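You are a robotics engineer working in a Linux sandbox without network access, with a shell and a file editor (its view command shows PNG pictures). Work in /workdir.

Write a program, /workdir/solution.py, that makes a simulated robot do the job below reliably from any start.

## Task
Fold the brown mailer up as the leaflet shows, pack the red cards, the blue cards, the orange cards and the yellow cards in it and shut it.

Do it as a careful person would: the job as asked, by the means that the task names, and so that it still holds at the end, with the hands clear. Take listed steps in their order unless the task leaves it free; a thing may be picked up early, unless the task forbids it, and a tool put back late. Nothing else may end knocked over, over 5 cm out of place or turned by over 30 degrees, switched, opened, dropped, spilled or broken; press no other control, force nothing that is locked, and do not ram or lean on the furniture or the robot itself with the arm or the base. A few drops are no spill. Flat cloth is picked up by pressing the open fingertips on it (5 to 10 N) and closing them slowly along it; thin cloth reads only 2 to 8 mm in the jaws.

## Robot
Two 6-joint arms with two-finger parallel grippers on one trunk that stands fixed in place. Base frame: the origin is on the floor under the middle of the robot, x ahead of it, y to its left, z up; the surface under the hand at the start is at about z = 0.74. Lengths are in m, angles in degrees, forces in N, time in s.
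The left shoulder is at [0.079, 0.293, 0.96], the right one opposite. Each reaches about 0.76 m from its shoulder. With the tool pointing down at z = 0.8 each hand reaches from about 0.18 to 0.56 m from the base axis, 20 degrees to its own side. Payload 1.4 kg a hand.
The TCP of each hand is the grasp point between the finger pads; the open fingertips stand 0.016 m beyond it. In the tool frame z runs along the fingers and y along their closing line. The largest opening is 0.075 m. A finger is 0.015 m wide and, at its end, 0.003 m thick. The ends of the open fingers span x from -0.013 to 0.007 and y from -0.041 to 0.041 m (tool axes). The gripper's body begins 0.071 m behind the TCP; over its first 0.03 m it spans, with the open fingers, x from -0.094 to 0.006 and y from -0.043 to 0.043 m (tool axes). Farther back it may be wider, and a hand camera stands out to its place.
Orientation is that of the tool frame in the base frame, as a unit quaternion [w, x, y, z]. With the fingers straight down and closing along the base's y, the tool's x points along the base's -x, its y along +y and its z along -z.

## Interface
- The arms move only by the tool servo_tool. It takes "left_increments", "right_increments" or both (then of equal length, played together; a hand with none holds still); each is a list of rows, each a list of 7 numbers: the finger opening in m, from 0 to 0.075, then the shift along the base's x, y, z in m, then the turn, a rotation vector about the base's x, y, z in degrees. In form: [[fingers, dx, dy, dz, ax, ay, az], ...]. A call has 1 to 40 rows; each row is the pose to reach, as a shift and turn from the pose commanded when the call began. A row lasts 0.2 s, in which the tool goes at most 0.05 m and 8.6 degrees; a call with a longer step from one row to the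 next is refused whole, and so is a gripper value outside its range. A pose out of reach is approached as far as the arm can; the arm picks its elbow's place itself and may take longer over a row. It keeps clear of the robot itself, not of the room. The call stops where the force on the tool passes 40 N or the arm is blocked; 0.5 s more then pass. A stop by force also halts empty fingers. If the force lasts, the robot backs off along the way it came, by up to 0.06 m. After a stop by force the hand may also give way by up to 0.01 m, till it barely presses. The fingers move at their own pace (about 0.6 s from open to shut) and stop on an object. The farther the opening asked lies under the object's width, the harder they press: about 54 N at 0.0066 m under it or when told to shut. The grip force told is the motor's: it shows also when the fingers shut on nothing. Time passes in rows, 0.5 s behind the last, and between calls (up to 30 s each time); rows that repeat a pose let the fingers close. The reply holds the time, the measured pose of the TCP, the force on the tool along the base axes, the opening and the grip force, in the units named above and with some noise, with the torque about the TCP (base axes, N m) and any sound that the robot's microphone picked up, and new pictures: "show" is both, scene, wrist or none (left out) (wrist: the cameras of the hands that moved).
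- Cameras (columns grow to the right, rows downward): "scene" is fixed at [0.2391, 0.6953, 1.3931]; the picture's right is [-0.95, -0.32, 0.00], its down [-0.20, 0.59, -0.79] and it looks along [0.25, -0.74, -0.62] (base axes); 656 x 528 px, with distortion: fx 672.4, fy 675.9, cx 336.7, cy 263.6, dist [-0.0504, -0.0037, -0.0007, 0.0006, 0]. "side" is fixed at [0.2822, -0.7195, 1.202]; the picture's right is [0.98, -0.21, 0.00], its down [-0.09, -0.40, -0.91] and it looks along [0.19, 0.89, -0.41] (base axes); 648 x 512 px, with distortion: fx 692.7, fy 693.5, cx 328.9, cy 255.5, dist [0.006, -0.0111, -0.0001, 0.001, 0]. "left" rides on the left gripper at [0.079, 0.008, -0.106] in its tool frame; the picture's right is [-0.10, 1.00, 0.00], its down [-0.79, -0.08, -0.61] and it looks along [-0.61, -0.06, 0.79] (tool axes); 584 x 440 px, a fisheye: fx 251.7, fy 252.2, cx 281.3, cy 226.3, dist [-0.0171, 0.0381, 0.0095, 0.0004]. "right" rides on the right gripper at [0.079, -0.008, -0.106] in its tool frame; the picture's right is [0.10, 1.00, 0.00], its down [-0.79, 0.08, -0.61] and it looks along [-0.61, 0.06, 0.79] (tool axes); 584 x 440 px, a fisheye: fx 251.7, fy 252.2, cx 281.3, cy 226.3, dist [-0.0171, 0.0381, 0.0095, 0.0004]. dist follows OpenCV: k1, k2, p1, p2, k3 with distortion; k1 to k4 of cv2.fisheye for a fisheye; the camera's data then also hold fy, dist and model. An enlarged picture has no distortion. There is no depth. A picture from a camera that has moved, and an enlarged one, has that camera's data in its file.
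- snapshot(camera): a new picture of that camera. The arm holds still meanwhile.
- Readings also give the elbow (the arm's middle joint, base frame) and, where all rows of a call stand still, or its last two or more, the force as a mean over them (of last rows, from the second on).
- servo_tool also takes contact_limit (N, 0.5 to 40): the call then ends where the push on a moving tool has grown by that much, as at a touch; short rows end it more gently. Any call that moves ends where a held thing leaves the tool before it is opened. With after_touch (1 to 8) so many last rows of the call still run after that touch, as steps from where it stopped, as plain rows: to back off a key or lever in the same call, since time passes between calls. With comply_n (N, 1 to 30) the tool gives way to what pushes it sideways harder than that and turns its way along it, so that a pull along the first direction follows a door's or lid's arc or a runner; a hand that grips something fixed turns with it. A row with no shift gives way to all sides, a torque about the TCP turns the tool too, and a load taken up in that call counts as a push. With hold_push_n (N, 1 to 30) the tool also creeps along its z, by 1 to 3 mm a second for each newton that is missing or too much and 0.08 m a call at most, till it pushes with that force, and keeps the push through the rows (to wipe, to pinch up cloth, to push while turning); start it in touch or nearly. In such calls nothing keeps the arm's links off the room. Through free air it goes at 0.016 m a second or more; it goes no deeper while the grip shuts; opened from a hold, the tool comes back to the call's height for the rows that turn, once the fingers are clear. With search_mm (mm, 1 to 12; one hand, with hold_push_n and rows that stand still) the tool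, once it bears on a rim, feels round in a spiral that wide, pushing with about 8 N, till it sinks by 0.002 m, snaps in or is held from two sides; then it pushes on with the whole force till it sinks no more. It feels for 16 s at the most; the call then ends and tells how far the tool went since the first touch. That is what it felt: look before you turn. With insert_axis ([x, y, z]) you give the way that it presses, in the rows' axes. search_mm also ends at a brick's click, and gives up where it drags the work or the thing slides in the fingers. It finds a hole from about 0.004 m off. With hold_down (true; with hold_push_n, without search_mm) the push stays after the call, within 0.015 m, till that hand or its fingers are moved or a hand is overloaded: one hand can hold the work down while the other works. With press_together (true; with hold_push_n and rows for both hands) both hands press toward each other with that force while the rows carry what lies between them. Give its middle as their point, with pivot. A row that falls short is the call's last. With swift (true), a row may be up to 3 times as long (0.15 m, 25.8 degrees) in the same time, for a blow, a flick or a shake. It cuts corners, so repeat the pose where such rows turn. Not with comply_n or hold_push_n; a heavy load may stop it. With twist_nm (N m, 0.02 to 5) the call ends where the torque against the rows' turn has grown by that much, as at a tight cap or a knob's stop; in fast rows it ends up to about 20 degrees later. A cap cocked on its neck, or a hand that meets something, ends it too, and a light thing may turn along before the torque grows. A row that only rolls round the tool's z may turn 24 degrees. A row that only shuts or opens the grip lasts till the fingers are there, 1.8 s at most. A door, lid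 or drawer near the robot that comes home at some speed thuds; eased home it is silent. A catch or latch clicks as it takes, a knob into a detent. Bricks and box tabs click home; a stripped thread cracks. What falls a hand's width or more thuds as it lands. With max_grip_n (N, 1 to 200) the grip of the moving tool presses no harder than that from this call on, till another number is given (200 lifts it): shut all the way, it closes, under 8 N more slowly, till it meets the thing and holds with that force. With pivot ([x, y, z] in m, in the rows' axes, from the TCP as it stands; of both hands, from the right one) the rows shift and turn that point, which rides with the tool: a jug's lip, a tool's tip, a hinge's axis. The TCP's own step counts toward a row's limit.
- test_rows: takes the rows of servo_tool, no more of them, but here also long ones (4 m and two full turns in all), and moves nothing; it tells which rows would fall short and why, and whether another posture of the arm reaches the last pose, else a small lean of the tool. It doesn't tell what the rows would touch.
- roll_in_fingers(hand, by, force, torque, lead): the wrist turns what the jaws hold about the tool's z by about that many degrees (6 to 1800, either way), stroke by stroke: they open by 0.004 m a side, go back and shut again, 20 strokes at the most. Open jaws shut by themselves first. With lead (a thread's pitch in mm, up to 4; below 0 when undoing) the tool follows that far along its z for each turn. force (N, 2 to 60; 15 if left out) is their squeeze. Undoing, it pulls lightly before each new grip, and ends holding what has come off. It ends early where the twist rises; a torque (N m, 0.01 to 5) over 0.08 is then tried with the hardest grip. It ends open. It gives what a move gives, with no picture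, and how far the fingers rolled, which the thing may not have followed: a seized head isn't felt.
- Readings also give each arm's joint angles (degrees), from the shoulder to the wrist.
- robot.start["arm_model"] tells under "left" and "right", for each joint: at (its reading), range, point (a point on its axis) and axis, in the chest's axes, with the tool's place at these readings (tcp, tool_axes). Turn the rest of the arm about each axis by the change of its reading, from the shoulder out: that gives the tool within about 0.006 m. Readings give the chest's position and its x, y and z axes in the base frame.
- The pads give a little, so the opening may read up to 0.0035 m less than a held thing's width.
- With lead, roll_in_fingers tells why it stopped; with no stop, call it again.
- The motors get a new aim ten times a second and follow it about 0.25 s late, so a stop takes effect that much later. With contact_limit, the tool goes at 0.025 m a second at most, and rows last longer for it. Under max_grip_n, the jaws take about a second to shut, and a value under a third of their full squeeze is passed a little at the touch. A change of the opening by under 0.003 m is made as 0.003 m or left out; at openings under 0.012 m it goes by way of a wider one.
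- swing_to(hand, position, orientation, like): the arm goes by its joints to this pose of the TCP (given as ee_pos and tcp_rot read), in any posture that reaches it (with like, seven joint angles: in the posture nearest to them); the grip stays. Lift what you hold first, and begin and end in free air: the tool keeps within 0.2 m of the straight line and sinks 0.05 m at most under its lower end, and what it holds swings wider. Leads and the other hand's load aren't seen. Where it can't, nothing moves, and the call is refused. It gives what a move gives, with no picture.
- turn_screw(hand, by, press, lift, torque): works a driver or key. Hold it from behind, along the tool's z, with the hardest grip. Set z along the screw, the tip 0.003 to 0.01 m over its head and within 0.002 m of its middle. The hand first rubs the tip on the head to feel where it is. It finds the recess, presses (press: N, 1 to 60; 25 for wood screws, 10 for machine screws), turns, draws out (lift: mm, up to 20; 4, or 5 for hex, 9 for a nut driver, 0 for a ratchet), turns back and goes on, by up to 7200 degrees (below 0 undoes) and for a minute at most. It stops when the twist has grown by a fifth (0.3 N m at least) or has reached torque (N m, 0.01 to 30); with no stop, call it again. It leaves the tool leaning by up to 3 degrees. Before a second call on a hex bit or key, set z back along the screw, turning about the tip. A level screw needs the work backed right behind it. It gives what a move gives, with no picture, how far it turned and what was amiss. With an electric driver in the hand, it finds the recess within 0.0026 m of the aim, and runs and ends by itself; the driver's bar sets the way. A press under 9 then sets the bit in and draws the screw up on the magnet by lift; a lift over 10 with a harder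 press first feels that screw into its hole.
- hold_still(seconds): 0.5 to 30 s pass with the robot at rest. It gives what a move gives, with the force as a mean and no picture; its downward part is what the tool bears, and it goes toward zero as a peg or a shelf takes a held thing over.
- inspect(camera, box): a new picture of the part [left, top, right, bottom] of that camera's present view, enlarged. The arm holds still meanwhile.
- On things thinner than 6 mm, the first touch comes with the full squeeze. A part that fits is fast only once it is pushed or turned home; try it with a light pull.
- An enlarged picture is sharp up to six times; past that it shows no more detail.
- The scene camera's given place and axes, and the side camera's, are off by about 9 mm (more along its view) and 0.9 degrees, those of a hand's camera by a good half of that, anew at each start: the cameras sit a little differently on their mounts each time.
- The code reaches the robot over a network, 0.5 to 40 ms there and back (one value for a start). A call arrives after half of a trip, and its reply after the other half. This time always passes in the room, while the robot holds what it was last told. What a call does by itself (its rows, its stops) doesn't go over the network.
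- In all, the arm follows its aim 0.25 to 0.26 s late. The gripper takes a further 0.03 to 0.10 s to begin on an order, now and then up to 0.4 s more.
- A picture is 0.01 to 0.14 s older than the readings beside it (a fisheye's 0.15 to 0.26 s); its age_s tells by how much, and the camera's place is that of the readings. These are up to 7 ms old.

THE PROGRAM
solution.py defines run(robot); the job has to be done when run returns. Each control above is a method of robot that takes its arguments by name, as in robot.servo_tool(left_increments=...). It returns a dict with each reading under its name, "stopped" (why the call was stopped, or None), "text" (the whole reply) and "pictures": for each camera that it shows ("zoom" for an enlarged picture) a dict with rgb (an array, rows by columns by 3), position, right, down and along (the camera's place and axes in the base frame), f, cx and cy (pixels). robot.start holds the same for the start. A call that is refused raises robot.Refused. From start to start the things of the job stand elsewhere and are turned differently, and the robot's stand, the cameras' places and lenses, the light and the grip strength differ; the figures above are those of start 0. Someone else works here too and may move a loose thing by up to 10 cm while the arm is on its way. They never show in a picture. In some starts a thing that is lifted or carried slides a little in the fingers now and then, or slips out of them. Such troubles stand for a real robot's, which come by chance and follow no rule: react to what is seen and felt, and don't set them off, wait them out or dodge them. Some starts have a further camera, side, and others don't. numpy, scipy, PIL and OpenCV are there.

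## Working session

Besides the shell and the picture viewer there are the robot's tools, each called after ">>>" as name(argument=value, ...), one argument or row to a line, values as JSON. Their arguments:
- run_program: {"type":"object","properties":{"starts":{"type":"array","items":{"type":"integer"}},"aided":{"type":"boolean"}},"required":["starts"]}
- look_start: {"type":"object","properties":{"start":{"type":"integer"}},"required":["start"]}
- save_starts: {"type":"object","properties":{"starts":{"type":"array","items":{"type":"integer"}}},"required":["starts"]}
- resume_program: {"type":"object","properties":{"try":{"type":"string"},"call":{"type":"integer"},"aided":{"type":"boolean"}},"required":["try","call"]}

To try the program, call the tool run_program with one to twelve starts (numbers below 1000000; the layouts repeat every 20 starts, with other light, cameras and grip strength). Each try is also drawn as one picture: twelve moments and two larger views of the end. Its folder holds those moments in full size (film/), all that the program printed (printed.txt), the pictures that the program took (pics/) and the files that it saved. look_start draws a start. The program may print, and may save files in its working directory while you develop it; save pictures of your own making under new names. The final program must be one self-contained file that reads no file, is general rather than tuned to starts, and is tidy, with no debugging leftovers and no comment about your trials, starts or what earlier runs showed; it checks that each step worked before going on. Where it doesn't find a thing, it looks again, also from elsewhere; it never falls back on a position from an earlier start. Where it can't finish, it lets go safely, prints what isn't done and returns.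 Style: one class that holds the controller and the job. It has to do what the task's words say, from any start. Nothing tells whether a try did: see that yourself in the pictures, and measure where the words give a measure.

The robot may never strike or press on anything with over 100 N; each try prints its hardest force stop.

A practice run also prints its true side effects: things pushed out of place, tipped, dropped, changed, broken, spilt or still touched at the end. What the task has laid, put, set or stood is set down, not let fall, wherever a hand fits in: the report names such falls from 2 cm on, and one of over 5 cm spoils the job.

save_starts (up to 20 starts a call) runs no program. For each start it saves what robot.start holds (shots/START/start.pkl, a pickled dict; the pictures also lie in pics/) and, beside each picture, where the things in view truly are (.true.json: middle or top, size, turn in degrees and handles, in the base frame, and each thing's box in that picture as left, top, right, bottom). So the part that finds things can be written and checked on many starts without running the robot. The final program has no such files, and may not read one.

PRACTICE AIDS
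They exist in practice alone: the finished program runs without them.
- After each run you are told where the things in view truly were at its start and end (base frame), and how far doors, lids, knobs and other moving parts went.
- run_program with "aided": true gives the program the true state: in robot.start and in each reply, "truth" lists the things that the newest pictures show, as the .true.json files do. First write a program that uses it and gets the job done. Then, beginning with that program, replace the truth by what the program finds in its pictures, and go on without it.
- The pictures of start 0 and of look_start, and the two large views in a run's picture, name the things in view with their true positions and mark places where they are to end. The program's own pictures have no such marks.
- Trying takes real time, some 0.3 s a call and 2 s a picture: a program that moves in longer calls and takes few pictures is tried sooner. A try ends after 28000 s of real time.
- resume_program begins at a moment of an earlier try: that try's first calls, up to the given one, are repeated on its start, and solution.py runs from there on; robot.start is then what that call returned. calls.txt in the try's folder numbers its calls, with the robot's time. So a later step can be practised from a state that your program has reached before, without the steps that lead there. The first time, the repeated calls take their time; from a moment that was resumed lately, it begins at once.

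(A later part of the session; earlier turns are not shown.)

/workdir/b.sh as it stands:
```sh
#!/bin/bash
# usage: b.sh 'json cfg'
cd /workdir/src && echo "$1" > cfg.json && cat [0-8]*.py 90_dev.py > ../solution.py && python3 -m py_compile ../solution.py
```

```bash
cd /workdir && cat full.sh && cat src/90_dev.py && cat tmp/mv.py && head -c 1500 runs/101_start101/calls.txt
```

```text
#!/bin/bash
# full.sh truth [first step index] [last] [resume json]
python3 - "$@" <<'P'
import sys,json,subprocess
S=["j.find_blank()","j.survey(j.calibrate())","j.look()","@cal","j.arrange()","@arr","j.crease((\"wing\", LEFT), 83, partial(j.crease_wing, LEFT), 155)","@wing","j.crease_lid()","@lid","j.crease_walls()","@walls","j.crease_ears()","@ears","j.build_sides([RIGHT])","@side1","j.build_sides([LEFT])","@side2","j.pack_all()","@packed","j.close_box()","@end"]
a=sys.argv[1:]; cfg={}
if a[0]=='mock': S=["print(j.robot._r.tag);j.survey(0)"]+S[2:]
else: cfg['truth']=int(a[0]); cfg.update(json.loads(__import__('os').environ.get('X','{}')))
if len(a)>1 and a[1]!='-': S=S[:S.index('@'+a[1])+1]
if len(a)>2: cfg['resume']=[[x.split(':')[0].replace('_','_start'),x.split(':')[1]] for x in a[2:]]
subprocess.run(['./b.sh',json.dumps({**cfg,'steps':S})])
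P

import pickle, json, time, os
np.set_printoptions(precision=1, suppress=True, linewidth=170)
MOCK = False
import builtins
def print(*a, file=None, tell=False):
    if MOCK or tell: builtins.print(*a, file=file)
    if not MOCK:
        with open('log.txt', 'a') as f: builtins.print(*a, file=f)
CFG = json.load(open('/workdir/src/cfg.json'))
NAMES = {'front wall': 'front', 'back wall': 'back', 'lid': 'lid', 'tuck flap': 'flap', 'lid flap': 'flap', 'flap': 'flap'}
for _s in HAND:
    for _a, _b in (('back ear', 'back ear'), ('front ear', 'front ear'), ('outer wall', 'outer'), ('wall top', 'top'), ('inner wall', 'inner'), ('lid wing', 'wing')):
        NAMES[HAND[_s] + ' ' + _a] = (_b, _s)
def short(n): return n if isinstance(n, str) else ''.join(w[0] for w in n[0].split()) + 'LR'[n[1] < 0]
class Proxy:
    def __init__(s, robot): s._r = robot; s.n = 0; s.start = robot.start; s.Refused = robot.Refused
    def __getattr__(s, name):
        f = getattr(s._r, name)
        def g(**kw):
            s.n += 1; r = f(**kw)
            odd = [l for l in r['text'].split('\n') if name == 'servo_tool' and not l.startswith(('t:', 'left_', 'right_', 'chest', 'left joints allow', 'right joints allow', 'stops so far'))]
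            if odd: print('NOTE', s.n, [o[:230] for o in odd])
            F = [np.linalg.norm(r.get(h + '_wrist_force', 0)) for h in HAND.values()]
            if max(F) > 32 and name == 'servo_tool':
                import traceback; print('FORCE', s.n, np.round(F), [x.name for x in traceback.extract_stack()[-6:-3]])
            far = [l for l in r['text'].split('\n') if l.startswith('stops so far')]
            if far and far != getattr(s, 'far', None): s.far = far; print('STOPS', s.n, name, far, r['stopped'])
            if name in ('servo_tool', 'hold_still') and not MOCK and hasattr(s, 'job'):
                import traceback
                with open('moves.pkl', 'ab') as h: pickle.dump((s.n, [x.name for x in traceback.extract_stack()[-7:-2]], {k: v for k, v in r.items() if k not in ('pictures', 'truth')}, dict(s.job.aim), dict(s.job.drive), {k: tuple(w) for k, w in s.job.goal.items()}, s.job.box), h)
            if name == 'hold_still' and hasattr(s, 'job'): s.job.reading = r
            return r
        return g
class Dev(MailerPacker):
    def dev_hook(self, *a): pass
    def trace(self, panel, a, f, off):
        true = ''
        if CFG.get('truth', 1) and not MOCK and len(self.traced) % 3 == 2 and CFG.get('trace'): self.peek(None, at=apply(panel_poses(self.angles)[panel], PANELS[panel].point), cams=('scene',)); true = '=%.0f' % self.fresh.get(panel, -99) + (',%.0f,%.0f' % tuple(self.fresh.get((k, panel[1]), -99) for k in ('top', 'inner')) if panel[0] == 'outer' else '')
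        self.traced.append('%.0f%s/%.1f(%.0f,%.0f)' % (a, true, f, *off[:2]))
    def bend(self, s, panel, *a, **k):
        self.traced = []; r = super().bend(s, panel, *a, **k)
        if not MOCK: print('  B', short(panel), ' '.join(self.traced))
        return r
    def load(self, s): return np.full(3, 1e-9) * 0 + [0, 0, 1e-9] if MOCK else super().load(s)
    def log(self, tag, data):
        if not MOCK: pickle.dump(data, open('log_%03d_%s.pkl' % (self.robot.n, tag), 'wb'))
    def set_gauge(self):
        if MOCK or not CFG.get('truth', 1): return
        self.peek(None); self.gauge = self.box @ inv(self.true_box); D = inv(self.true_box) @ self.box
        print('gauge', D[:3, 3], '%.1f' % np.degrees(rotvec(D[:3, :3])[2]), 'near', self.near[:2, 3])
    def calibrate(self):
        if MOCK: self.tour(); return []
        return super().calibrate()
    def survey(self, views):
        if MOCK:
            self.__dict__.update(pickle.load(open('/workdir/tmp/maps/%d.pkl' % self.robot._r.tag, 'rb'))); self.choose_stations(); self.ground[(self.ground == 60) & ~grown(self.table, -10)] = 0; self.ground[GRID[..., 0] < 175] = 125; return
        super().survey(views); self.set_gauge()
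        self.log('map', {k: getattr(self, k) for k in ('table', 'ground', 'near', 'far', 'packs', 'box')})
    def find_packs(self, *a):
        if MOCK:
            self.packs.update({c: T for c, T in getattr(self, 'mock_packs', {}).items() if c not in self.packs and c not in self.packed}); return True
        old = dict(self.packs); r = super().find_packs(*a)
        for c in old:
            if np.linalg.norm((old[c] - self.packs[c])[:2, 3]) > 10: print('WARN moved', c, old[c][:2, 3].round(), self.packs[c][:2, 3].round(), '#%d' % self.robot.n)
        return r
    def view(self, s):
        return View(None, None, None, None) if MOCK else super().view(s)
    def set_down(self, s, carry, down):
        if CFG.get('misplace') and len(down) == 2 and (len(self.packed) + int(self.first['left_ee_pos'][0] * 1e4)) % 6 == 0:
            v = self.place(down[0])[1]; print('WARN misplace', len(self.packed)); down = [down[0], self.shifted(down[1], 15 * np.sign(v) * V)]
        return super().set_down(s, carry, down)
    def holds_pack(self, s): return MOCK or super().holds_pack(s)
    def look(self, *creases, hands=HAND):
        if MOCK:
            self.mock_packs = {**getattr(self, 'mock_packs', {}), **self.packs}; return self.park(*hands)
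        super().look(*creases, hands=hands)
        if not CFG.get('truth', 1):
            return print('#%d look %.2f' % (self.robot.n, self.share), self.box[:2, 3], '%.1f' % np.degrees(rotvec(self.box[:3, :3])[2]), ' '.join('%s %.0f' % (short(k), self.angles[k]) for k in creases), '{%s}' % ' '.join(map(short, creases)))
        box, angles, packs = self.box, dict(self.angles), dict(self.packs); self.peek(None)
        for k in angles:
            if k not in self.fresh: self.true_angles[k] = angles[k]
        D = inv(self.gauge @ self.true_box) @ box; T = self.true_angles
        print('#%d look %.2f at' % (self.robot.n, self.share), box[:2, 3].round(), '%.0f' % np.degrees(rotvec(box[:3, :3])[2]), 'err', D[:2, 3], '%.1f' % np.degrees(rotvec(D[:3, :3])[2]),
              ' '.join('%s %.0f' % (short(k), T.get(k, 0)) + '(%+.0f)' % (angles[k] - T.get(k, 0)) * (k in self.fresh) for k in angles if k in creases or abs(angles[k] - T.get(k, 0)) > 5.5), '{%s}' % ' '.join(map(short, creases)))
        self.log('truth', (self.gauge @ self.true_box, dict(T), set(self.fresh), {c: self.seen.get(c + ' cards') for c in COLOURS}, self.gauge))
        if CFG.get('truth', 1) == 2: self.box = self.gauge @ self.true_box; self.angles = {k: T.get(k, 0) for k in angles}
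    def note(self, *a): print(*[np.round(x, 1) if isinstance(x, (float, np.ndarray)) else x for x in a])
    def zoom(self, cam, half=190, at=(30, 0, 45)):
        p = self.first['pictures'][cam]
        C = pose(np.stack([p['right'], p['down'], p['along']], 1), 1000 * np.array(p['position']))
        P = apply(inv(C) @ self.box, at); u = P[:2] / P[2] * p['f'] + [p['cx'], p['cy']]; r = half * p['f'] / P[2]; h, w = p['rgb'].shape[:2]
        out = self.robot.inspect(camera=cam, box=[int(max(0, u[0] - r)), int(max(0, u[1] - r * .8)), int(min(w, u[0] + r)), int(min(h, u[1] + r * .8))])
        if not MOCK: cv2.imwrite('z%d.jpg' % self.robot.n, out['pictures']['zoom']['rgb'][..., ::-1])
        return out
    def peek(self, tag, half=230, at=(50, 0, 45), cams=('scene', 'side')):
        if MOCK or not CFG.get('truth', 1): return
        A, seen = {}, {}
        for cam in cams:
            if cam not in self.first['pictures']: continue
            for t in self.zoom(cam, half, at).get('truth') or []:
                seen[t['name']] = t
                if 'now' in t: A[NAMES.get(t['name'][13:], t['name'])] = t['now']
        self.fresh = A; self.true_angles = {**getattr(self, 'true_angles', {}), **A}; self.seen = {**getattr(self, 'seen', {}), **seen}
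        m = seen.get('brown mailer'); where = ''
        if m:
            self.true_box = self.box_of(seen); D = inv(self.box) @ self.gauge @ self.true_box
            where = 'off %s %.1f tilt %s' % (D[:2, 3], np.degrees(rotvec(D[:3, :3])[2]), m['tilt'])
        old = getattr(self, 'told', {}); self.told = dict(self.true_angles)
        if tag: print('#%d t%.0f %s:' % (self.robot.n, self.reading['t'], tag), ' '.join('%s %.0f' % (short(k), v) for k, v in sorted(A.items(), key=lambda kv: short(kv[0])) if abs(v - old.get(k, 0)) > 2), where)
    def tell(self, tag, s):
        if MOCK or not CFG.get('truth', 1): return
        D = inv(self.box) @ self.gauge @ self.true_box
        print('   #%d %s:' % (self.robot.n, tag), ' '.join('%s %.0f' % (short(k), self.fresh[k]) for k in ('front', 'back', *((n, s) for n in ('front ear', 'back ear', 'outer', 'top', 'inner'))) if k in self.fresh), D[:2, 3].round(), '%.0f' % np.degrees(rotvec(D[:3, :3])[2]), 'tilt', self.seen['brown mailer']['tilt'])
    def tips(self, s, point=(0, 0, 8), r=95):
        p = self.first['pictures'][HAND[s]]; u = project(p, apply(inv(self.mount[s]), point))
        out = self.robot.inspect(camera=HAND[s], box=[int(u[0] - r), int(u[1] - r * .6), int(u[0] + r), int(u[1] + r * .6)])
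        cv2.imwrite('z%d.jpg' % self.robot.n, out['pictures']['zoom']['rgb'][..., ::-1]); return self.robot.n
    def wrench(self, s, point):
        q = self.joints(s); T, P, A = self.chain(s, q)
        torque = (self.solve(s, self.aim[s], q)[0] - self.drive[s][1] - q) / SERVO_GIVE
        J = np.c_[np.cross(A, apply(T, point) - P) / 1000, A]; w = np.linalg.lstsq(J, torque, rcond=1e-3)[0]
        true = self.stand @ self.chain(s, q + self.slack(s, q) - DRIVE_GIVE * torque)[0]
        return self.box[:3, :3].T @ w[:3], self.box[:3, :3].T @ w[3:], inv(self.box) @ true, np.degrees(q)
    def box_of(self, seen):
        m = seen['brown mailer']; P, Q = [[0, 0]], [m['centre'][:2]]
        for n, t in seen.items():
            k = NAMES.get(n[13:])
            if k and 'pivot' in t:
                pn = PANELS[k]; T = panel_poses(self.true_angles)[pn.parent]
                if pn.parent == 'base' or (pn.parent in ('back', ) and abs(self.true_angles.get('back', 0)) < 1 and k == 'lid') or k[0] == 'top': P.append(apply(T, pn.point)[:2]); Q.append(t['pivot'][:2])
        P, Q = np.array(P, float), 1000 * np.array(Q); yaw = np.radians(m['yaw'] + 90)
        if len(P) > 2:
            p, q = P - P.mean(0), Q - Q.mean(0); y2 = np.arctan2((p[:, 0] * q[:, 1] - p[:, 1] * q[:, 0]).sum(), (p * q).sum()); yaw += np.clip(y2 - yaw, -0.009, 0.009)
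        R = rot(yaw * W); return pose(R, [*(Q.mean(0) - R[:2, :2] @ P.mean(0)), 741.5])
    def checkpoint(self, name):
        if MOCK: return
        pickle.dump(({k: ({s: tuple(w) for s, w in v.items()} if k == 'goal' else tuple(v) if k == 'last_fit' else v) for k, v in self.__dict__.items() if k not in ('robot', 'dev_hook')}, self.robot.n), open('ck_%s.pkl' % name, 'wb'))
        print('== checkpoint', name, 'call', self.robot.n)
def run(robot):
    robot = Proxy(robot)
    if CFG.get('resume'):
        ck, (d, robot.n) = min(((c, pickle.load(open('/workdir/runs/%s/ck_%s.pkl' % (r, c), 'rb'))) for r, c in CFG['resume']), key=lambda x: abs(x[1][0]['reading']['t'] - robot.start['t']))
        CFG['steps'] = CFG['steps'][CFG['steps'].index('@' + ck) + 1:]
        job = Dev.__new__(Dev); job.__dict__.update(d); job.robot = robot; job.reading = robot.start; job.goal = {s: Way(*w) for s, w in job.goal.items()}
        job.last_fit = Fit(*d.get('last_fit', (0.5, job.box, dict(job.angles))))
        job.drags = d.get('drags', [])
        if 'edge' not in d: st = job.station; job.choose_stations(); job.station = st if st[0, 3] > 390 else job.near
    else:
        job = Dev(robot); job.first = robot.start; job.true_angles = {}
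        job.gauge = np.eye(4)
        if MOCK: job.box = job.box_of({t['name']: t for t in robot.start['truth']})
        job.log('start', robot.start)
    env = dict(globals(), j=job); robot.job = job
    for i, step in enumerate(CFG['steps']):
        if step.startswith('@'): job.checkpoint(step[1:])
        else:
            try: exec(open('/workdir/src/' + step[1:]).read() if step[0] == '<' else step, env)
            except Setback as e: print('SETBACK', robot.n, step, e, tell=True); break
            except Exception:
                import traceback; print('CRASH', robot.n, step, traceback.format_exc()[-600:], tell=True); break
    print('END call %d t %.0f' % (robot.n, job.reading['t']), tell=True)
"""mv.py run from to : the hands' state at each servo call"""
import sys; sys.path.insert(0,'/workdir/tmp')
from ld import *
def stream(r):
    with open(rd(r)+'/moves.pkl','rb') as h:
        while True:
            try: yield pickle.load(h)
            except EOFError: return
def states(r):
    j=job(r,'cal')
    for n,stack,reading,aim,drive,goal,box in stream(r):
        j.reading,j.aim,j.drive,j.goal,j.box=reading,aim,drive,{s:Way(*w) for s,w in goal.items()},box
        yield n,stack,j
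if __name__=='__main__':
    r,a,b=sys.argv[1],int(sys.argv[2]),int(sys.argv[3]); hands=[int(x) for x in sys.argv[4:]] or HAND
    for n,stack,j in states(r):
        if a<=n<=b:
            for s in hands:
                T=j.tool(s); print(n,'/'.join(stack[-3:-1]),HAND[s][0],'tip',apply(T,TIP),'lag',j.box[:3,:3]@j.lag(s),'load',j.box[:3,:3]@j.load(s),'F',np.array(j.reading[HAND[s]+'_wrist_force']),'rot',np.degrees(rotvec(T[:3,:3]@j.goal[s].pose[:3,:3].T)),'q',np.degrees(j.joints(s)).round(),'op %.1f'%j.opening(s))
1 0.1 s snapshot
2 0.2 s snapshot
3 3.3 s servo_tool
4 5.3 s servo_tool
5 5.3 s snapshot
6 8.1 s servo_tool
7 8.1 s snapshot
8 10.3 s servo_tool
9 10.3 s snapshot
10 13.5 s servo_tool
11 13.6 s snapshot
12 15.5 s servo_tool
13 15.6 s snapshot
14 18.9 s servo_tool
15 19.0 s snapshot
16 23.8 s servo_tool
17 23.8 s snapshot
18 25.6 s servo_tool
19 25.6 s snapshot
20 27.6 s servo_tool
21 27.6 s snapshot
22 29.6 s servo_tool
23 29.6 s snapshot
24 32.6 s servo_tool
25 32.6 s snapshot
26 34.4 s servo_tool
27 34.4 s snapshot
28 36.4 s servo_tool
29 36.5 s snapshot
30 39.2 s servo_tool
31 39.3 s snapshot
32 41.5 s servo_tool
33 41.5 s snapshot
34 44.7 s servo_tool
35 44.7 s snapshot
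36 46.7 s servo_tool
37 46.7 s snapshot
38 50.1 s servo_tool
39 50.2 s snapshot
40 55.0 s servo_tool
41 55.0 s snapshot
42 57.0 s servo_tool
43 57.0 s snapshot
44 59.0 s servo_tool
45 59.0 s snapshot
46 61.0 s servo_tool
47 61.0 s snapshot
48 64.0 s servo_tool
49 64.0 s snapshot
50 65.8 s servo_tool
51 65.8 s snapshot
52 65.9 s snapshot
53 83.3 s servo_tool
54 83.4 s snapshot
55 83.4 s snapshot
56 83.5 s snapshot
57 87.7 s servo_tool
58 90.4 s servo_tool
59 90.5 s snapshot
60 92.3 s servo_tool
61 93.4 s servo_tool
62 97.4 s servo_tool
63 98.5 s servo_tool
64 101.7 s servo_tool
65 102.7 s servo_tool
66 103.7 s servo_tool
67 105.0 s servo_tool
68 106.4 s servo_tool
69 108.2 s servo_tool
70 111.7 s servo_tool
71 111.8 s snapshot
72 111.8 s snapshot
73 111.9 s snapshot
74 113.7 s servo_tool
75 116.5 s servo_to
```

```bash
cd /workdir && cat tmp/plan.py; cat tmp/pm.py; ls runs/101_start101/pics | head -8; ls runs/101_start101/pics | tail -60 | grep png | tr '\n' ' '
```

```text
"""plan.py layouts [seed0 seed1] [-p]: runs only the pack planner in the mock"""
import sys; A=sys.argv[1:]; sys.argv=['x']; sys.path.insert(0,'/workdir/dev')
import mock2; from mock2 import *
os.chdir('/workdir/tmp'); tiles=[]
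class Fast(Mock):
    def servo_tool(m,**kw):
        m.n+=1; T0=dict(m.T); G["JOINT_LAG"][:]=1e-9
        for s,h in HAND.items():
            rows=kw.get(h+'_increments',[])
            for r in rows[2::3]+rows[-1:]:
                m.g[s]=r[0]; m.T[s]=pose(rot(np.radians(r[4:]))@T0[s][:3,:3],T0[s][:3,3]+1000*np.array(r[1:4])); m.q[s],ok=m.k.solve(s,m.T[s],m.q[s]); lim=m.k.arm[s]['range']; q=np.clip(m.q[s],lim[:,0]+[0,0,.2,0,0,0],lim[:,1])
                if not ok or np.abs(q-m.q[s]).max()>0:
                    f=sys._getframe(); w=[]
                    while f: w+=['%s%d'%(f.f_code.co_name,f.f_lineno)]*(f.f_code.co_filename=='solution.py' and f.f_code.co_name not in('g','play','move')); f=f.f_back
                    t='IK:%s:j%d'%(w[0],np.abs(q-m.q[s]).argmax()+1)
                    if t not in story: story.append(t)
                    q[2]=max(q[2],.5); m.q[s]=q
        return m.reply()
def draw(j,tag):
    if '-p' not in A: return
    im=np.full(j.table.shape+(3,),255,np.uint8); im[j.table]=(200,235,200); im[j.ground>0]=(150,150,150)
    if len(j.locked)<10: b=j.busy(); im[b]=im[b]*np.array([1,.9,.9])
    im[footprint(panel_corners(j.box,j.angles))>0]=(90,130,170)
    for c,T in j.packs.items(): im[covered([T])]={'red':(0,0,255),'blue':(255,0,0),'orange':(0,140,255),'yellow':(0,210,210)}[c]
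    im=cv2.resize(im[180::-1,::-1],None,fx=1.5,fy=1.5,interpolation=0); cv2.putText(im,tag,(3,14),0,.5,(0,0,0)); tiles.append(im)
story=[]
def note(self,*a):
    if a and isinstance(a[0],str) and a[0] in('shift','drag','left crowding'): story.append(a[0][0]+(a[1][0] if a[0][0]!='l' else 'C'+''.join(c[0] for c in a[1]))); draw(self,'%d %s'%(self.robot._r.tag,story[-1]))
G['Dev'].note=note
def disturb(j,rng):
    if rng is None or not j.packs: return
    c=rng.choice(list(j.packs))
    for _ in range(200):
        a=rng.uniform(0,360); T=nudged(j.packs[c],[*rng.uniform(40,100)*turn(W,a)[0],0,0,rng.uniform(-40,40)]); m=covered([T],4)
        if j.table[m].all() and not (j.ground[m]>0).any() and not (m&covered([P for k,P in j.packs.items() if k!=c],4)).any() and not (m&(footprint(panel_corners(j.box,j.angles))>0)).any(): j.packs[c]=T; story.append('*'+c[0]); return
J=[0]
def stage(j,n):
    J[0]=j
    story.append('/')
    if n==1: j.box=j.station=j.far; j.angles.update({'back':80,'lid':-70,'flap':65,'front':85,**{(k,s):90 for s in HAND for k in('wing','front ear','back ear')}})
    if n==2: j.locked={k:90 for k in list(PANELS)[1:] if k not in('lid','flap') and k[0]!='wing'}; j.angles.update(j.locked)
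    j.look()
G.update(stage=stage,disturb=disturb)
seeds=range(int(A[1]),int(A[2])) if len(A)>2 and A[1]!='-p' else [0]
for n in (range(20) if A[0]=='all' else A[0].split(',')):
  if ':' in str(n): n,k=n.split(':'); seeds=[int(k)]
  n=int(n)
  for seed in seeds:
    G['rng']=np.random.default_rng([n,seed]) if seed else None; S=['j.survey(0)','j.look()','j.arrange()','stage(j,1)','j.arrange()','stage(j,2)','j.pack_all()']
    S.insert(2 if seed%2 else 6,'disturb(j,rng)'); G['CFG'].clear(); G['CFG']['steps']=S; story.clear()
    with contextlib.redirect_stdout(io.StringIO()) as o: G['run'](Fast(load(n),n))
    draw(J[0],'end')
    builtins.print(n,seed,' '.join(story),*[l for l in o.getvalue().split('\n') if l.startswith(('SETB','CRASH','  File')) or 'Error' in l],flush=True)
if tiles:
    tiles=tiles[:16]; tiles+=[tiles[0]*0]*(-len(tiles)%4); cv2.imwrite('m1.png',np.vstack([np.hstack(tiles[i:i+4]) for i in range(0,len(tiles),4)]))
"""pm.py cols scale run:call ... : montage of zooms from several runs"""
import sys,glob; sys.path.insert(0,'/workdir/tmp'); from mont import mont
L=[a.split(':') for a in sys.argv[3:]]
mont([glob.glob('/workdir/runs/%s'%r.replace('_','_start'))[0]+'/z%s.jpg'%c for r,c in L],int(sys.argv[1]),'/workdir/tmp/m1.png',float(sys.argv[2]),sys.argv[3:])
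000_left.json
000_left.png
000_right.json
000_right.png
000_scene.json
000_scene.png
000_side.json
000_side.png
699_right.png 700_scene.png 703_right.png 709_left.png 711_left.png 713_left.png 715_left.png 717_left.png 719_right.png 721_right.png 723_right.png 725_right.png 727_right.png 729_left.png 730_right.png 731_scene.png 734_right.png 739_left.png 741_left.png 743_left.png 745_left.png 747_left.png 749_right.png 751_right.png 753_right.png 755_right.png 757_right.png 760_left.png 761_right.png 762_scene.png 
```

```bash
cd /workdir && ./full.sh 0 && cat src/cfg.json | head -c 600
```

```text
{"truth": 0, "steps": ["j.find_blank()", "j.survey(j.calibrate())", "j.look()", "@cal", "j.arrange()", "@arr", "j.crease((\"wing\", LEFT), 83, partial(j.crease_wing, LEFT), 155)", "@wing", "j.crease_lid()", "@lid", "j.crease_walls()", "@walls", "j.crease_ears()", "@ears", "j.build_sides([RIGHT])", "@side1", "j.build_sides([LEFT])", "@side2", "j.pack_all()", "@packed", "j.close_box()", "@end"]}
```

>>> run_program(
  starts=[101,121,103,107,112,113,114,115,116,117,118,119],
)

```text
start 101: the program ran to its end; ended at 1474 s after 727 calls; force stops 0; side effects: none; picture: runs/102_start101/film.png
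truly, at the start (base frame, m): brown mailer middle [0.238, -0.001, 0.741], turned -107.0 degrees; red cards middle [0.454, 0.152, 0.749], turned 26.0 degrees; brown mailer inside top [0.242, -0.002, 0.743], turned -107.0 degrees; blue cards middle [0.455, -0.247, 0.749], turned -8.0 degrees; orange cards middle [0.562, 0.211, 0.749], turned 115.0 degrees; yellow cards middle [0.541, -0.224, 0.749], turned 65.0 degrees; pink ticket roll middle [0.26, -0.432, 0.755], turned -15.0 degrees; pink ticket roll middle [0.322, -0.388, 0.755], turned 10.0 degrees; pink ticket roll middle [0.188, -0.433, 0.755], turned -65.0 degrees; pink ticket roll middle [0.256, -0.358, 0.755], turned -40.0 degrees; peg stand middle [0.447, -0.39, 0.767], turned -90.0 degrees; pink ticket roll middle [0.184, -0.36, 0.755], turned -90.0 degrees; brown mailer left inner wall middle [0.291, 0.178, 0.741], turned to 0.0 degrees (shut 90.0, open 0.0); brown mailer left wall top middle [0.282, 0.148, 0.741], turned to 0.0 degrees (shut 90.0, open 0.0); brown mailer left front ear middle [0.184, 0.139, 0.741], turned to -0.0 degrees (shut 90.0, open 0.0); brown mailer right inner wall middle [0.184, -0.18, 0.741], turned to 0.0 degrees (shut 90.0, open 0.0)
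truly, at the end (base frame, m): brown mailer middle [0.404, -0.007, 0.741], turned -111.0 degrees; red cards middle [0.446, 0.014, 0.752], turned -21.0 degrees; brown mailer inside top [0.408, -0.008, 0.743], turned -111.0 degrees; blue cards middle [0.424, -0.05, 0.752], turned -21.0 degrees; orange cards middle [0.389, 0.033, 0.752], turned -21.0 degrees; yellow cards middle [0.369, -0.033, 0.752], turned 160.0 degrees; brown mailer right wall top middle [0.372, -0.091, 0.799], turned to 92.5 degrees (shut 90.0, open 0.0); brown mailer left wall top middle [0.436, 0.077, 0.799], turned to 91.4 degrees (shut 90.0, open 0.0); brown mailer right back ear middle [0.404, -0.104, 0.769], turned to 89.6 degrees (shut 90.0, open 0.0); brown mailer right outer wall middle [0.37, -0.094, 0.771], turned to 89.5 degrees (shut 90.0, open 0.0); brown mailer right lid wing middle [0.375, -0.082, 0.776], turned to 95.2 degrees (shut 90.0, open 0.0); brown mailer right inner wall middle [0.373, -0.088, 0.771], turned to 86.8 degrees (shut 90.0, open 0.0); brown mailer left outer wall middle [0.438, 0.08, 0.771], turned to 89.5 degrees (shut 90.0, open 0.0); brown mailer left lid wing middle [0.433, 0.07, 0.776], turned to 90.1 degrees (shut 90.0, open 0.0); brown mailer left inner wall middle [0.435, 0.074, 0.771], turned to 87.9 degrees (shut 90.0, open 0.0); brown mailer left back ear middle [0.469, 0.065, 0.769], turned to 89.6 degrees (shut 90.0, open 0.0)
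truly, parts that move: brown mailer left inner wall turns from 90 (shut) to 0 (open) degrees: 0 at the start, 0 to 106.5 on the way, 87.9 at the end; brown mailer left wall top turns from 90 (shut) to 0 (open) degrees: 0 at the start, 0 to 98.2 on the way, 91.4 at the end; brown mailer left front ear turns from 90 (shut) to 0 (open) degrees: -0 at the start, -24.7 to 154.2 on the way, 89.6 at the end; brown mailer right inner wall turns from 90 (shut) to 0 (open) degrees: 0 at the start, 0 to 109.9 on the way, 86.8 at the end; brown mailer right back ear turns from 90 (shut) to 0 (open) degrees: 0 at the start, -5.4 to 158.4 on the way, 89.6 at the end; brown mailer right lid wing turns from 90 (shut) to 0 (open) degrees: 0 at the start, 0 to 159.6 on the way, 95.2 at the end; brown mailer left outer wall turns from 90 (shut) to 0 (open) degrees: 0 at the start, -0.1 to 90.2 on the way, 89.5 at the end; brown mailer left back ear turns from 90 (shut) to 0 (open) degrees: 0 at the start, -5.4 to 154.2 on the way, 89.6 at the end
END call 727 t 1474

start 121: the program ran to its end; ended at 1452 s after 710 calls; force stops 0; side effects: none; picture: runs/102_start121/film.png
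truly, at the start (base frame, m): brown mailer middle [0.238, -0.001, 0.741], turned -107.0 degrees; red cards middle [0.454, 0.152, 0.749], turned 26.0 degrees; brown mailer inside top [0.242, -0.002, 0.743], turned -107.0 degrees; blue cards middle [0.455, -0.247, 0.749], turned -8.0 degrees; orange cards middle [0.562, 0.211, 0.749], turned 115.0 degrees; yellow cards middle [0.541, -0.224, 0.749], turned 65.0 degrees; pink ticket roll middle [0.26, -0.432, 0.755], turned -15.0 degrees; pink ticket roll middle [0.322, -0.388, 0.755], turned 10.0 degrees; pink ticket roll middle [0.188, -0.433, 0.755], turned -65.0 degrees; pink ticket roll middle [0.256, -0.358, 0.755], turned -40.0 degrees; peg stand middle [0.447, -0.39, 0.767], turned -90.0 degrees; pink ticket roll middle [0.184, -0.36, 0.755], turned -90.0 degrees; brown mailer left inner wall middle [0.291, 0.178, 0.741], turned to 0.0 degrees (shut 90.0, open 0.0); brown mailer left wall top middle [0.282, 0.148, 0.741], turned to 0.0 degrees (shut 90.0, open 0.0); brown mailer left front ear middle [0.184, 0.139, 0.741], turned to -0.0 degrees (shut 90.0, open 0.0); brown mailer left outer wall middle [0.273, 0.117, 0.741], turned to 0.0 degrees (shut 90.0, open 0.0)
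truly, at the end (base frame, m): brown mailer middle [0.405, -0.007, 0.741], turned -111.0 degrees; red cards middle [0.447, 0.012, 0.752], turned -23.0 degrees; brown mailer inside top [0.409, -0.009, 0.743], turned -111.0 degrees; blue cards middle [0.421, -0.055, 0.752], turned -21.0 degrees; orange cards middle [0.393, 0.037, 0.752], turned -22.0 degrees; yellow cards middle [0.368, -0.029, 0.752], turned 159.0 degrees; brown mailer right wall top middle [0.372, -0.091, 0.799], turned to 94.5 degrees (shut 90.0, open 0.0); brown mailer left wall top middle [0.438, 0.077, 0.799], turned to 91.5 degrees (shut 90.0, open 0.0); brown mailer left front ear middle [0.404, 0.09, 0.77], turned to 89.6 degrees (shut 90.0, open 0.0); brown mailer right back ear middle [0.405, -0.104, 0.769], turned to 89.6 degrees (shut 90.0, open 0.0); brown mailer right outer wall middle [0.371, -0.094, 0.771], turned to 89.6 degrees (shut 90.0, open 0.0); brown mailer right lid wing middle [0.376, -0.082, 0.776], turned to 95.6 degrees (shut 90.0, open 0.0); brown mailer right inner wall middle [0.374, -0.088, 0.77], turned to 84.7 degrees (shut 90.0, open 0.0); brown mailer left outer wall middle [0.439, 0.08, 0.771], turned to 89.5 degrees (shut 90.0, open 0.0); brown mailer left lid wing middle [0.434, 0.07, 0.776], turned to 89.9 degrees (shut 90.0, open 0.0); brown mailer left inner wall middle [0.436, 0.073, 0.771], turned to 87.8 degrees (shut 90.0, open 0.0)
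truly, parts that move: brown mailer left inner wall turns from 90 (shut) to 0 (open) degrees: 0 at the start, 0 to 110.6 on the way, 87.8 at the end; brown mailer left wall top turns from 90 (shut) to 0 (open) degrees: 0 at the start, 0 to 98.1 on the way, 91.5 at the end; brown mailer left front ear turns from 90 (shut) to 0 (open) degrees: -0 at the start, -19.5 to 149.3 on the way, 89.6 at the end; brown mailer left outer wall turns from 90 (shut) to 0 (open) degrees: 0 at the start, -0.1 to 90.4 on the way, 89.5 at the end; brown mailer right back ear turns from 90 (shut) to 0 (open) degrees: 0 at the start, -4.3 to 154.1 on the way, 89.6 at the end; brown mailer right inner wall turns from 90 (shut) to 0 (open) degrees: 0 at the start, 0 to 109.7 on the way, 84.7 at the end; brown mailer left back ear turns from 90 (shut) to 0 (open) degrees: 0 at the start, -4.3 to 151.1 on the way, 89.6 at the end; brown mailer left lid wing turns from 90 (shut) to 0 (open) degrees: 0 at the start, 0 to 159.2 on the way, 89.9 at the end
END call 710 t 1452

start 103: the program ran to its end; ended at 1382 s after 687 calls; force stops 1, the hardest at 40 N; side effects: none; picture: runs/102_start103/film.png
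truly, at the start (base frame, m): brown mailer middle [0.303, -0.045, 0.741], turned -98.0 degrees; red cards middle [0.448, 0.149, 0.749], turned -9.0 degrees; brown mailer inside top [0.307, -0.046, 0.743], turned -98.0 degrees; blue cards middle [0.426, -0.285, 0.749], turned -38.0 degrees; orange cards middle [0.575, 0.106, 0.749], turned -124.0 degrees; yellow cards middle [0.56, -0.302, 0.749], turned 21.0 degrees; brown mailer right back ear middle [0.378, -0.175, 0.741], turned to 0.0 degrees (shut 90.0, open 0.0); brown mailer right wall top middle [0.282, -0.199, 0.741], turned to 0.0 degrees (shut 90.0, open 0.0); brown mailer right inner wall middle [0.278, -0.23, 0.741], turned to 0.0 degrees (shut 90.0, open 0.0); brown mailer right outer wall middle [0.286, -0.167, 0.741], turned to 0.0 degrees (shut 90.0, open 0.0); brown mailer right lid wing middle [0.473, -0.173, 0.741], turned to 0.0 degrees (shut 90.0, open 0.0); brown mailer back wall middle [0.395, -0.058, 0.741], turned to -0.0 degrees (shut 90.0, open 0.0); brown mailer right front ear middle [0.196, -0.15, 0.741], turned to -0.0 degrees (shut 90.0, open 0.0); pink ticket roll middle [0.306, -0.408, 0.755], turned -40.0 degrees; brown mailer lid middle [0.486, -0.071, 0.741], turned to -0.0 degrees (shut 90.0, open 0.0); pink ticket roll middle [0.372, -0.438, 0.755], turned 10.0 degrees
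truly, at the end (base frame, m): brown mailer middle [0.41, -0.057, 0.741], turned -112.0 degrees; red cards middle [0.453, -0.037, 0.752], turned -22.0 degrees; brown mailer inside top [0.414, -0.058, 0.743], turned -112.0 degrees; blue cards middle [0.426, -0.1, 0.752], turned -22.0 degrees; orange cards middle [0.398, -0.012, 0.752], turned 157.0 degrees; yellow cards middle [0.372, -0.078, 0.752], turned 158.0 degrees; brown mailer right wall top middle [0.376, -0.14, 0.799], turned to 91.7 degrees (shut 90.0, open 0.0); brown mailer left wall top middle [0.444, 0.027, 0.799], turned to 93.2 degrees (shut 90.0, open 0.0); brown mailer right back ear middle [0.409, -0.153, 0.769], turned to 89.6 degrees (shut 90.0, open 0.0); brown mailer left front ear middle [0.411, 0.04, 0.77], turned to 89.6 degrees (shut 90.0, open 0.0); brown mailer right outer wall middle [0.375, -0.143, 0.771], turned to 89.5 degrees (shut 90.0, open 0.0); brown mailer right lid wing middle [0.38, -0.13, 0.776], turned to 97.3 degrees (shut 90.0, open 0.0); brown mailer right inner wall middle [0.378, -0.137, 0.771], turned to 87.6 degrees (shut 90.0, open 0.0); brown mailer left outer wall middle [0.445, 0.03, 0.771], turned to 89.5 degrees (shut 90.0, open 0.0); brown mailer left lid wing middle [0.441, 0.019, 0.776], turned to 89.8 degrees (shut 90.0, open 0.0); brown mailer right front ear middle [0.343, -0.127, 0.77], turned to 89.6 degrees (shut 90.0, open 0.0)
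truly, parts that move: brown mailer right back ear turns from 90 (shut) to 0 (open) degrees: 0 at the start, -3.8 to 154.2 on the way, 89.6 at the end; brown mailer right wall top turns from 90 (shut) to 0 (open) degrees: 0 at the start, 0 to 97.9 on the way, 91.7 at the end; brown mailer right inner wall turns from 90 (shut) to 0 (open) degrees: 0 at the start, -0.1 to 109.9 on the way, 87.6 at the end; brown mailer right outer wall turns from 90 (shut) to 0 (open) degrees: 0 at the start, -0.1 to 90 on the way, 89.5 at the end; brown mailer right lid wing turns from 90 (shut) to 0 (open) degrees: 0 at the start, 0 to 163.4 on the way, 97.3 at the end; brown mailer back wall turns from 90 (shut) to 0 (open) degrees: -0 at the start, -0 to 136.4 on the way, 90.8 at the end; brown mailer right front ear turns from 90 (shut) to 0 (open) degrees: -0 at the start, -22.2 to 155.3 on the way, 89.6 at the end; brown mailer lid turns from 90 (shut) to 0 (open) degrees: -0 at the start, -123.7 to 91.3 on the way, 91.3 at the end
END call 687 t 1382

start 107: the program ran to its end; ended at 1384 s after 677 calls; force stops 0; side effects: none; picture: runs/102_start107/film.png
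truly, at the start (base frame, m): brown mailer middle [0.251, -0.001, 0.741], turned -96.0 degrees; red cards middle [0.397, 0.191, 0.749], turned 131.0 degrees; brown mailer inside top [0.255, -0.002, 0.743], turned -96.0 degrees; blue cards middle [0.539, -0.239, 0.749], turned 11.0 degrees; orange cards middle [0.536, 0.185, 0.749], turned -150.0 degrees; yellow cards middle [0.403, -0.215, 0.749], turned -94.0 degrees; brown mailer left outer wall middle [0.263, 0.121, 0.741], turned to 0.0 degrees (shut 90.0, open 0.0); brown mailer left back ear middle [0.354, 0.108, 0.741], turned to 0.0 degrees (shut 90.0, open 0.0); brown mailer left wall top middle [0.266, 0.153, 0.741], turned to 0.0 degrees (shut 90.0, open 0.0); brown mailer left inner wall middle [0.269, 0.184, 0.741], turned to 0.0 degrees (shut 90.0, open 0.0); brown mailer back wall middle [0.344, -0.01, 0.741], turned to -0.0 degrees (shut 90.0, open 0.0); brown mailer left front ear middle [0.171, 0.125, 0.741], turned to -0.0 degrees (shut 90.0, open 0.0); brown mailer left lid wing middle [0.446, 0.084, 0.741], turned to 0.0 degrees (shut 90.0, open 0.0); brown mailer right back ear middle [0.331, -0.128, 0.741], turned to 0.0 degrees (shut 90.0, open 0.0); brown mailer front wall middle [0.159, 0.008, 0.741], turned to 0.0 degrees (shut 90.0, open 0.0); brown mailer lid middle [0.435, -0.019, 0.741], turned to -0.0 degrees (shut 90.0, open 0.0)
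truly, at the end (base frame, m): brown mailer middle [0.399, -0.011, 0.741], turned -109.0 degrees; red cards middle [0.441, 0.014, 0.752], turned -19.0 degrees; brown mailer inside top [0.403, -0.012, 0.743], turned -109.0 degrees; blue cards middle [0.42, -0.059, 0.752], turned -20.0 degrees; orange cards middle [0.384, 0.035, 0.752], turned 162.0 degrees; yellow cards middle [0.362, -0.035, 0.752], turned -19.0 degrees; brown mailer right wall top middle [0.37, -0.096, 0.799], turned to 91.3 degrees (shut 90.0, open 0.0); brown mailer left wall top middle [0.429, 0.074, 0.799], turned to 92.6 degrees (shut 90.0, open 0.0); brown mailer left front ear middle [0.395, 0.086, 0.77], turned to 89.6 degrees (shut 90.0, open 0.0); brown mailer right back ear middle [0.403, -0.107, 0.769], turned to 89.6 degrees (shut 90.0, open 0.0); brown mailer right outer wall middle [0.368, -0.099, 0.771], turned to 89.5 degrees (shut 90.0, open 0.0); brown mailer right lid wing middle [0.372, -0.087, 0.776], turned to 93.2 degrees (shut 90.0, open 0.0); brown mailer right inner wall middle [0.371, -0.092, 0.771], turned to 88.0 degrees (shut 90.0, open 0.0); brown mailer left outer wall middle [0.43, 0.078, 0.771], turned to 89.5 degrees (shut 90.0, open 0.0); brown mailer left lid wing middle [0.426, 0.067, 0.776], turned to 89.6 degrees (shut 90.0, open 0.0); brown mailer left inner wall middle [0.428, 0.071, 0.771], turned to 86.7 degrees (shut 90.0, open 0.0)
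truly, parts that move: brown mailer left outer wall turns from 90 (shut) to 0 (open) degrees: 0 at the start, -0.1 to 90.4 on the way, 89.5 at the end; brown mailer left back ear turns from 90 (shut) to 0 (open) degrees: 0 at the start, -7 to 149.1 on the way, 89.6 at the end; brown mailer left wall top turns from 90 (shut) to 0 (open) degrees: 0 at the start, -0.5 to 98 on the way, 92.6 at the end; brown mailer left inner wall turns from 90 (shut) to 0 (open) degrees: 0 at the start, 0 to 99.5 on the way, 86.7 at the end; brown mailer back wall turns from 90 (shut) to 0 (open) degrees: -0 at the start, -0 to 138.1 on the way, 90.8 at the end; brown mailer left front ear turns from 90 (shut) to 0 (open) degrees: -0 at the start, -20.7 to 148.9 on the way, 89.6 at the end; brown mailer left lid wing turns from 90 (shut) to 0 (open) degrees: 0 at the start, 0 to 157.3 on the way, 89.6 at the end; brown mailer right back ear turns from 90 (shut) to 0 (open) degrees: 0 at the start, -7 to 151.8 on the way, 89.6 at the end
END call 677 t 1384

start 112: the program ran to its end; ended at 1506 s after 759 calls; force stops 0; side effects: none; picture: runs/102_start112/film.png
truly, at the start (base frame, m): brown mailer middle [0.414, 0.023, 0.741], turned -80.0 degrees; red cards middle [0.701, 0.286, 0.749], turned -153.0 degrees; brown mailer inside top [0.418, 0.024, 0.743], turned -80.0 degrees; blue cards middle [0.578, -0.15, 0.749], turned -139.0 degrees; orange cards middle [0.571, 0.296, 0.749], turned 47.0 degrees; yellow cards middle [0.674, -0.137, 0.749], turned 44.0 degrees; brown mailer left inner wall middle [0.383, 0.207, 0.741], turned to 0.0 degrees (shut 90.0, open 0.0); brown mailer left wall top middle [0.388, 0.176, 0.741], turned to 0.0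 degrees (shut 90.0, open 0.0); brown mailer left front ear middle [0.304, 0.125, 0.741], turned to -0.0 degrees (shut 90.0, open 0.0); brown mailer left outer wall middle [0.394, 0.144, 0.741], turned to 0.0 degrees (shut 90.0, open 0.0); brown mailer left back ear middle [0.485, 0.156, 0.741], turned to 0.0 degrees (shut 90.0, open 0.0); brown mailer right front ear middle [0.343, -0.109, 0.741], turned to -0.0 degrees (shut 90.0, open 0.0); brown mailer front wall middle [0.323, 0.008, 0.741], turned to 0.0 degrees (shut 90.0, open 0.0); pink ticket roll middle [0.334, -0.26, 0.755], turned -90.0 degrees; brown mailer back wall middle [0.506, 0.039, 0.741], turned to -0.0 degrees (shut 90.0, open 0.0); brown mailer right outer wall middle [0.434, -0.097, 0.741], turned to 0.0 degrees (shut 90.0, open 0.0)
truly, at the end (base frame, m): brown mailer middle [0.396, 0.087, 0.741], turned -109.0 degrees; red cards middle [0.437, 0.111, 0.752], turned 162.0 degrees; brown mailer inside top [0.4, 0.085, 0.743], turned -109.0 degrees; blue cards middle [0.418, 0.046, 0.752], turned -17.0 degrees; orange cards middle [0.382, 0.131, 0.752], turned -19.0 degrees; yellow cards middle [0.359, 0.059, 0.752], turned 162.0 degrees; brown mailer right wall top middle [0.367, 0.001, 0.799], turned to 91.5 degrees (shut 90.0, open 0.0); brown mailer left wall top middle [0.425, 0.172, 0.799], turned to 93.2 degrees (shut 90.0, open 0.0); brown mailer left front ear middle [0.391, 0.183, 0.77], turned to 89.6 degrees (shut 90.0, open 0.0); brown mailer right back ear middle [0.4, -0.01, 0.769], turned to 89.6 degrees (shut 90.0, open 0.0); brown mailer right outer wall middle [0.366, -0.002, 0.771], turned to 89.5 degrees (shut 90.0, open 0.0); brown mailer right lid wing middle [0.37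, 0.01, 0.776], turned to 93.9 degrees (shut 90.0, open 0.0); brown mailer right inner wall middle [0.368, 0.005, 0.771], turned to 87.7 degrees (shut 90.0, open 0.0); brown mailer left outer wall middle [0.426, 0.175, 0.771], turned to 89.5 degrees (shut 90.0, open 0.0); brown mailer left lid wing middle [0.422, 0.164, 0.776], turned to 89.9 degrees (shut 90.0, open 0.0); brown mailer left inner wall middle [0.424, 0.168, 0.771], turned to 86.1 degrees (shut 90.0, open 0.0)
truly, parts that move: brown mailer left inner wall turns from 90 (shut) to 0 (open) degrees: 0 at the start, -0.1 to 108 on the way, 86.1 at the end; brown mailer left wall top turns from 90 (shut) to 0 (open) degrees: 0 at the start, 0 to 98 on the way, 93.2 at the end; brown mailer left front ear turns from 90 (shut) to 0 (open) degrees: -0 at the start, -18.5 to 150.7 on the way, 89.6 at the end; brown mailer left outer wall turns from 90 (shut) to 0 (open) degrees: 0 at the start, -0.1 to 90.2 on the way, 89.5 at the end; brown mailer left back ear turns from 90 (shut) to 0 (open) degrees: 0 at the start, -4.6 to 148.6 on the way, 89.6 at the end; brown mailer right front ear turns from 90 (shut) to 0 (open) degrees: -0 at the start, -18.5 to 152 on the way, 89.6 at the end; brown mailer front wall turns from 90 (shut) to 0 (open) degrees: 0 at the start, 0 to 143.1 on the way, 89.4 at the end; brown mailer back wall turns from 90 (shut) to 0 (open) degrees: -0 at the start, -0.1 to 136.9 on the way, 90.8 at the end
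END call 759 t 1506

start 113: the program ran to its end; ended at 252 s after 210 calls; force stops 0; side effects: none; picture: runs/102_start113/film.png
truly, at the start (base frame, m): brown mailer middle [0.257, 0.038, 0.741], turned -88.0 degrees; red cards middle [0.448, 0.262, 0.749], turned 26.0 degrees; brown mailer inside top [0.261, 0.039, 0.743], turned -88.0 degrees; blue cards middle [0.54, -0.14, 0.749], turned -15.0 degrees; orange cards middle [0.552, 0.206, 0.749], turned 173.0 degrees; yellow cards middle [0.422, -0.175, 0.749], turned 21.0 degrees; pink ticket roll middle [0.26, -0.382, 0.755], turned -15.0 degrees; brown mailer left back ear middle [0.344, 0.16, 0.741], turned to 0.0 degrees (shut 90.0, open 0.0); pink ticket roll middle [0.322, -0.338, 0.755], turned 10.0 degrees; brown mailer left wall top middle [0.251, 0.193, 0.741], turned to 0.0 degrees (shut 90.0, open 0.0); brown mailer left inner wall middle [0.25, 0.225, 0.741], turned to 0.0 degrees (shut 90.0, open 0.0); brown mailer left outer wall middle [0.252, 0.161, 0.741], turned to 0.0 degrees (shut 90.0, open 0.0); brown mailer left lid wing middle [0.439, 0.149, 0.741], turned to 0.0 degrees (shut 90.0, open 0.0); peg stand middle [0.447, -0.34, 0.767], turned -90.0 degrees; pink ticket roll middle [0.188, -0.383, 0.755], turned -65.0 degrees; pink ticket roll middle [0.256, -0.308, 0.755], turned -40.0 degrees
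truly, at the end (base frame, m): brown mailer middle [0.257, 0.038, 0.741], turned -88.0 degrees; red cards middle [0.448, 0.262, 0.749], turned 26.0 degrees; brown mailer inside top [0.261, 0.039, 0.743], turned -88.0 degrees; blue cards middle [0.54, -0.14, 0.749], turned -15.0 degrees; orange cards middle [0.552, 0.206, 0.749], turned 173.0 degrees; yellow cards middle [0.422, -0.175, 0.749], turned 21.0 degrees; pink ticket roll middle [0.256, -0.308, 0.755], turned -40.0 degrees; pink ticket roll middle [0.322, -0.338, 0.755], turned 10.0 degrees; brown mailer left inner wall middle [0.25, 0.225, 0.741], turned to 0.0 degrees (shut 90.0, open 0.0); pink ticket roll middle [0.26, -0.382, 0.755], turned -15.0 degrees; pink ticket roll middle [0.184, -0.31, 0.755], turned -90.0 degrees; brown mailer left wall top middle [0.251, 0.193, 0.741], turned to 0.0 degrees (shut 90.0, open 0.0); brown mailer right inner wall middle [0.265, -0.148, 0.741], turned to 0.0 degrees (shut 90.0, open 0.0); pink ticket roll middle [0.188, -0.383, 0.755], turned -65.0 degrees; peg stand middle [0.447, -0.34, 0.767], turned -90.0 degrees; brown mailer left outer wall middle [0.252, 0.161, 0.741], turned to 0.0 degrees (shut 90.0, open 0.0)
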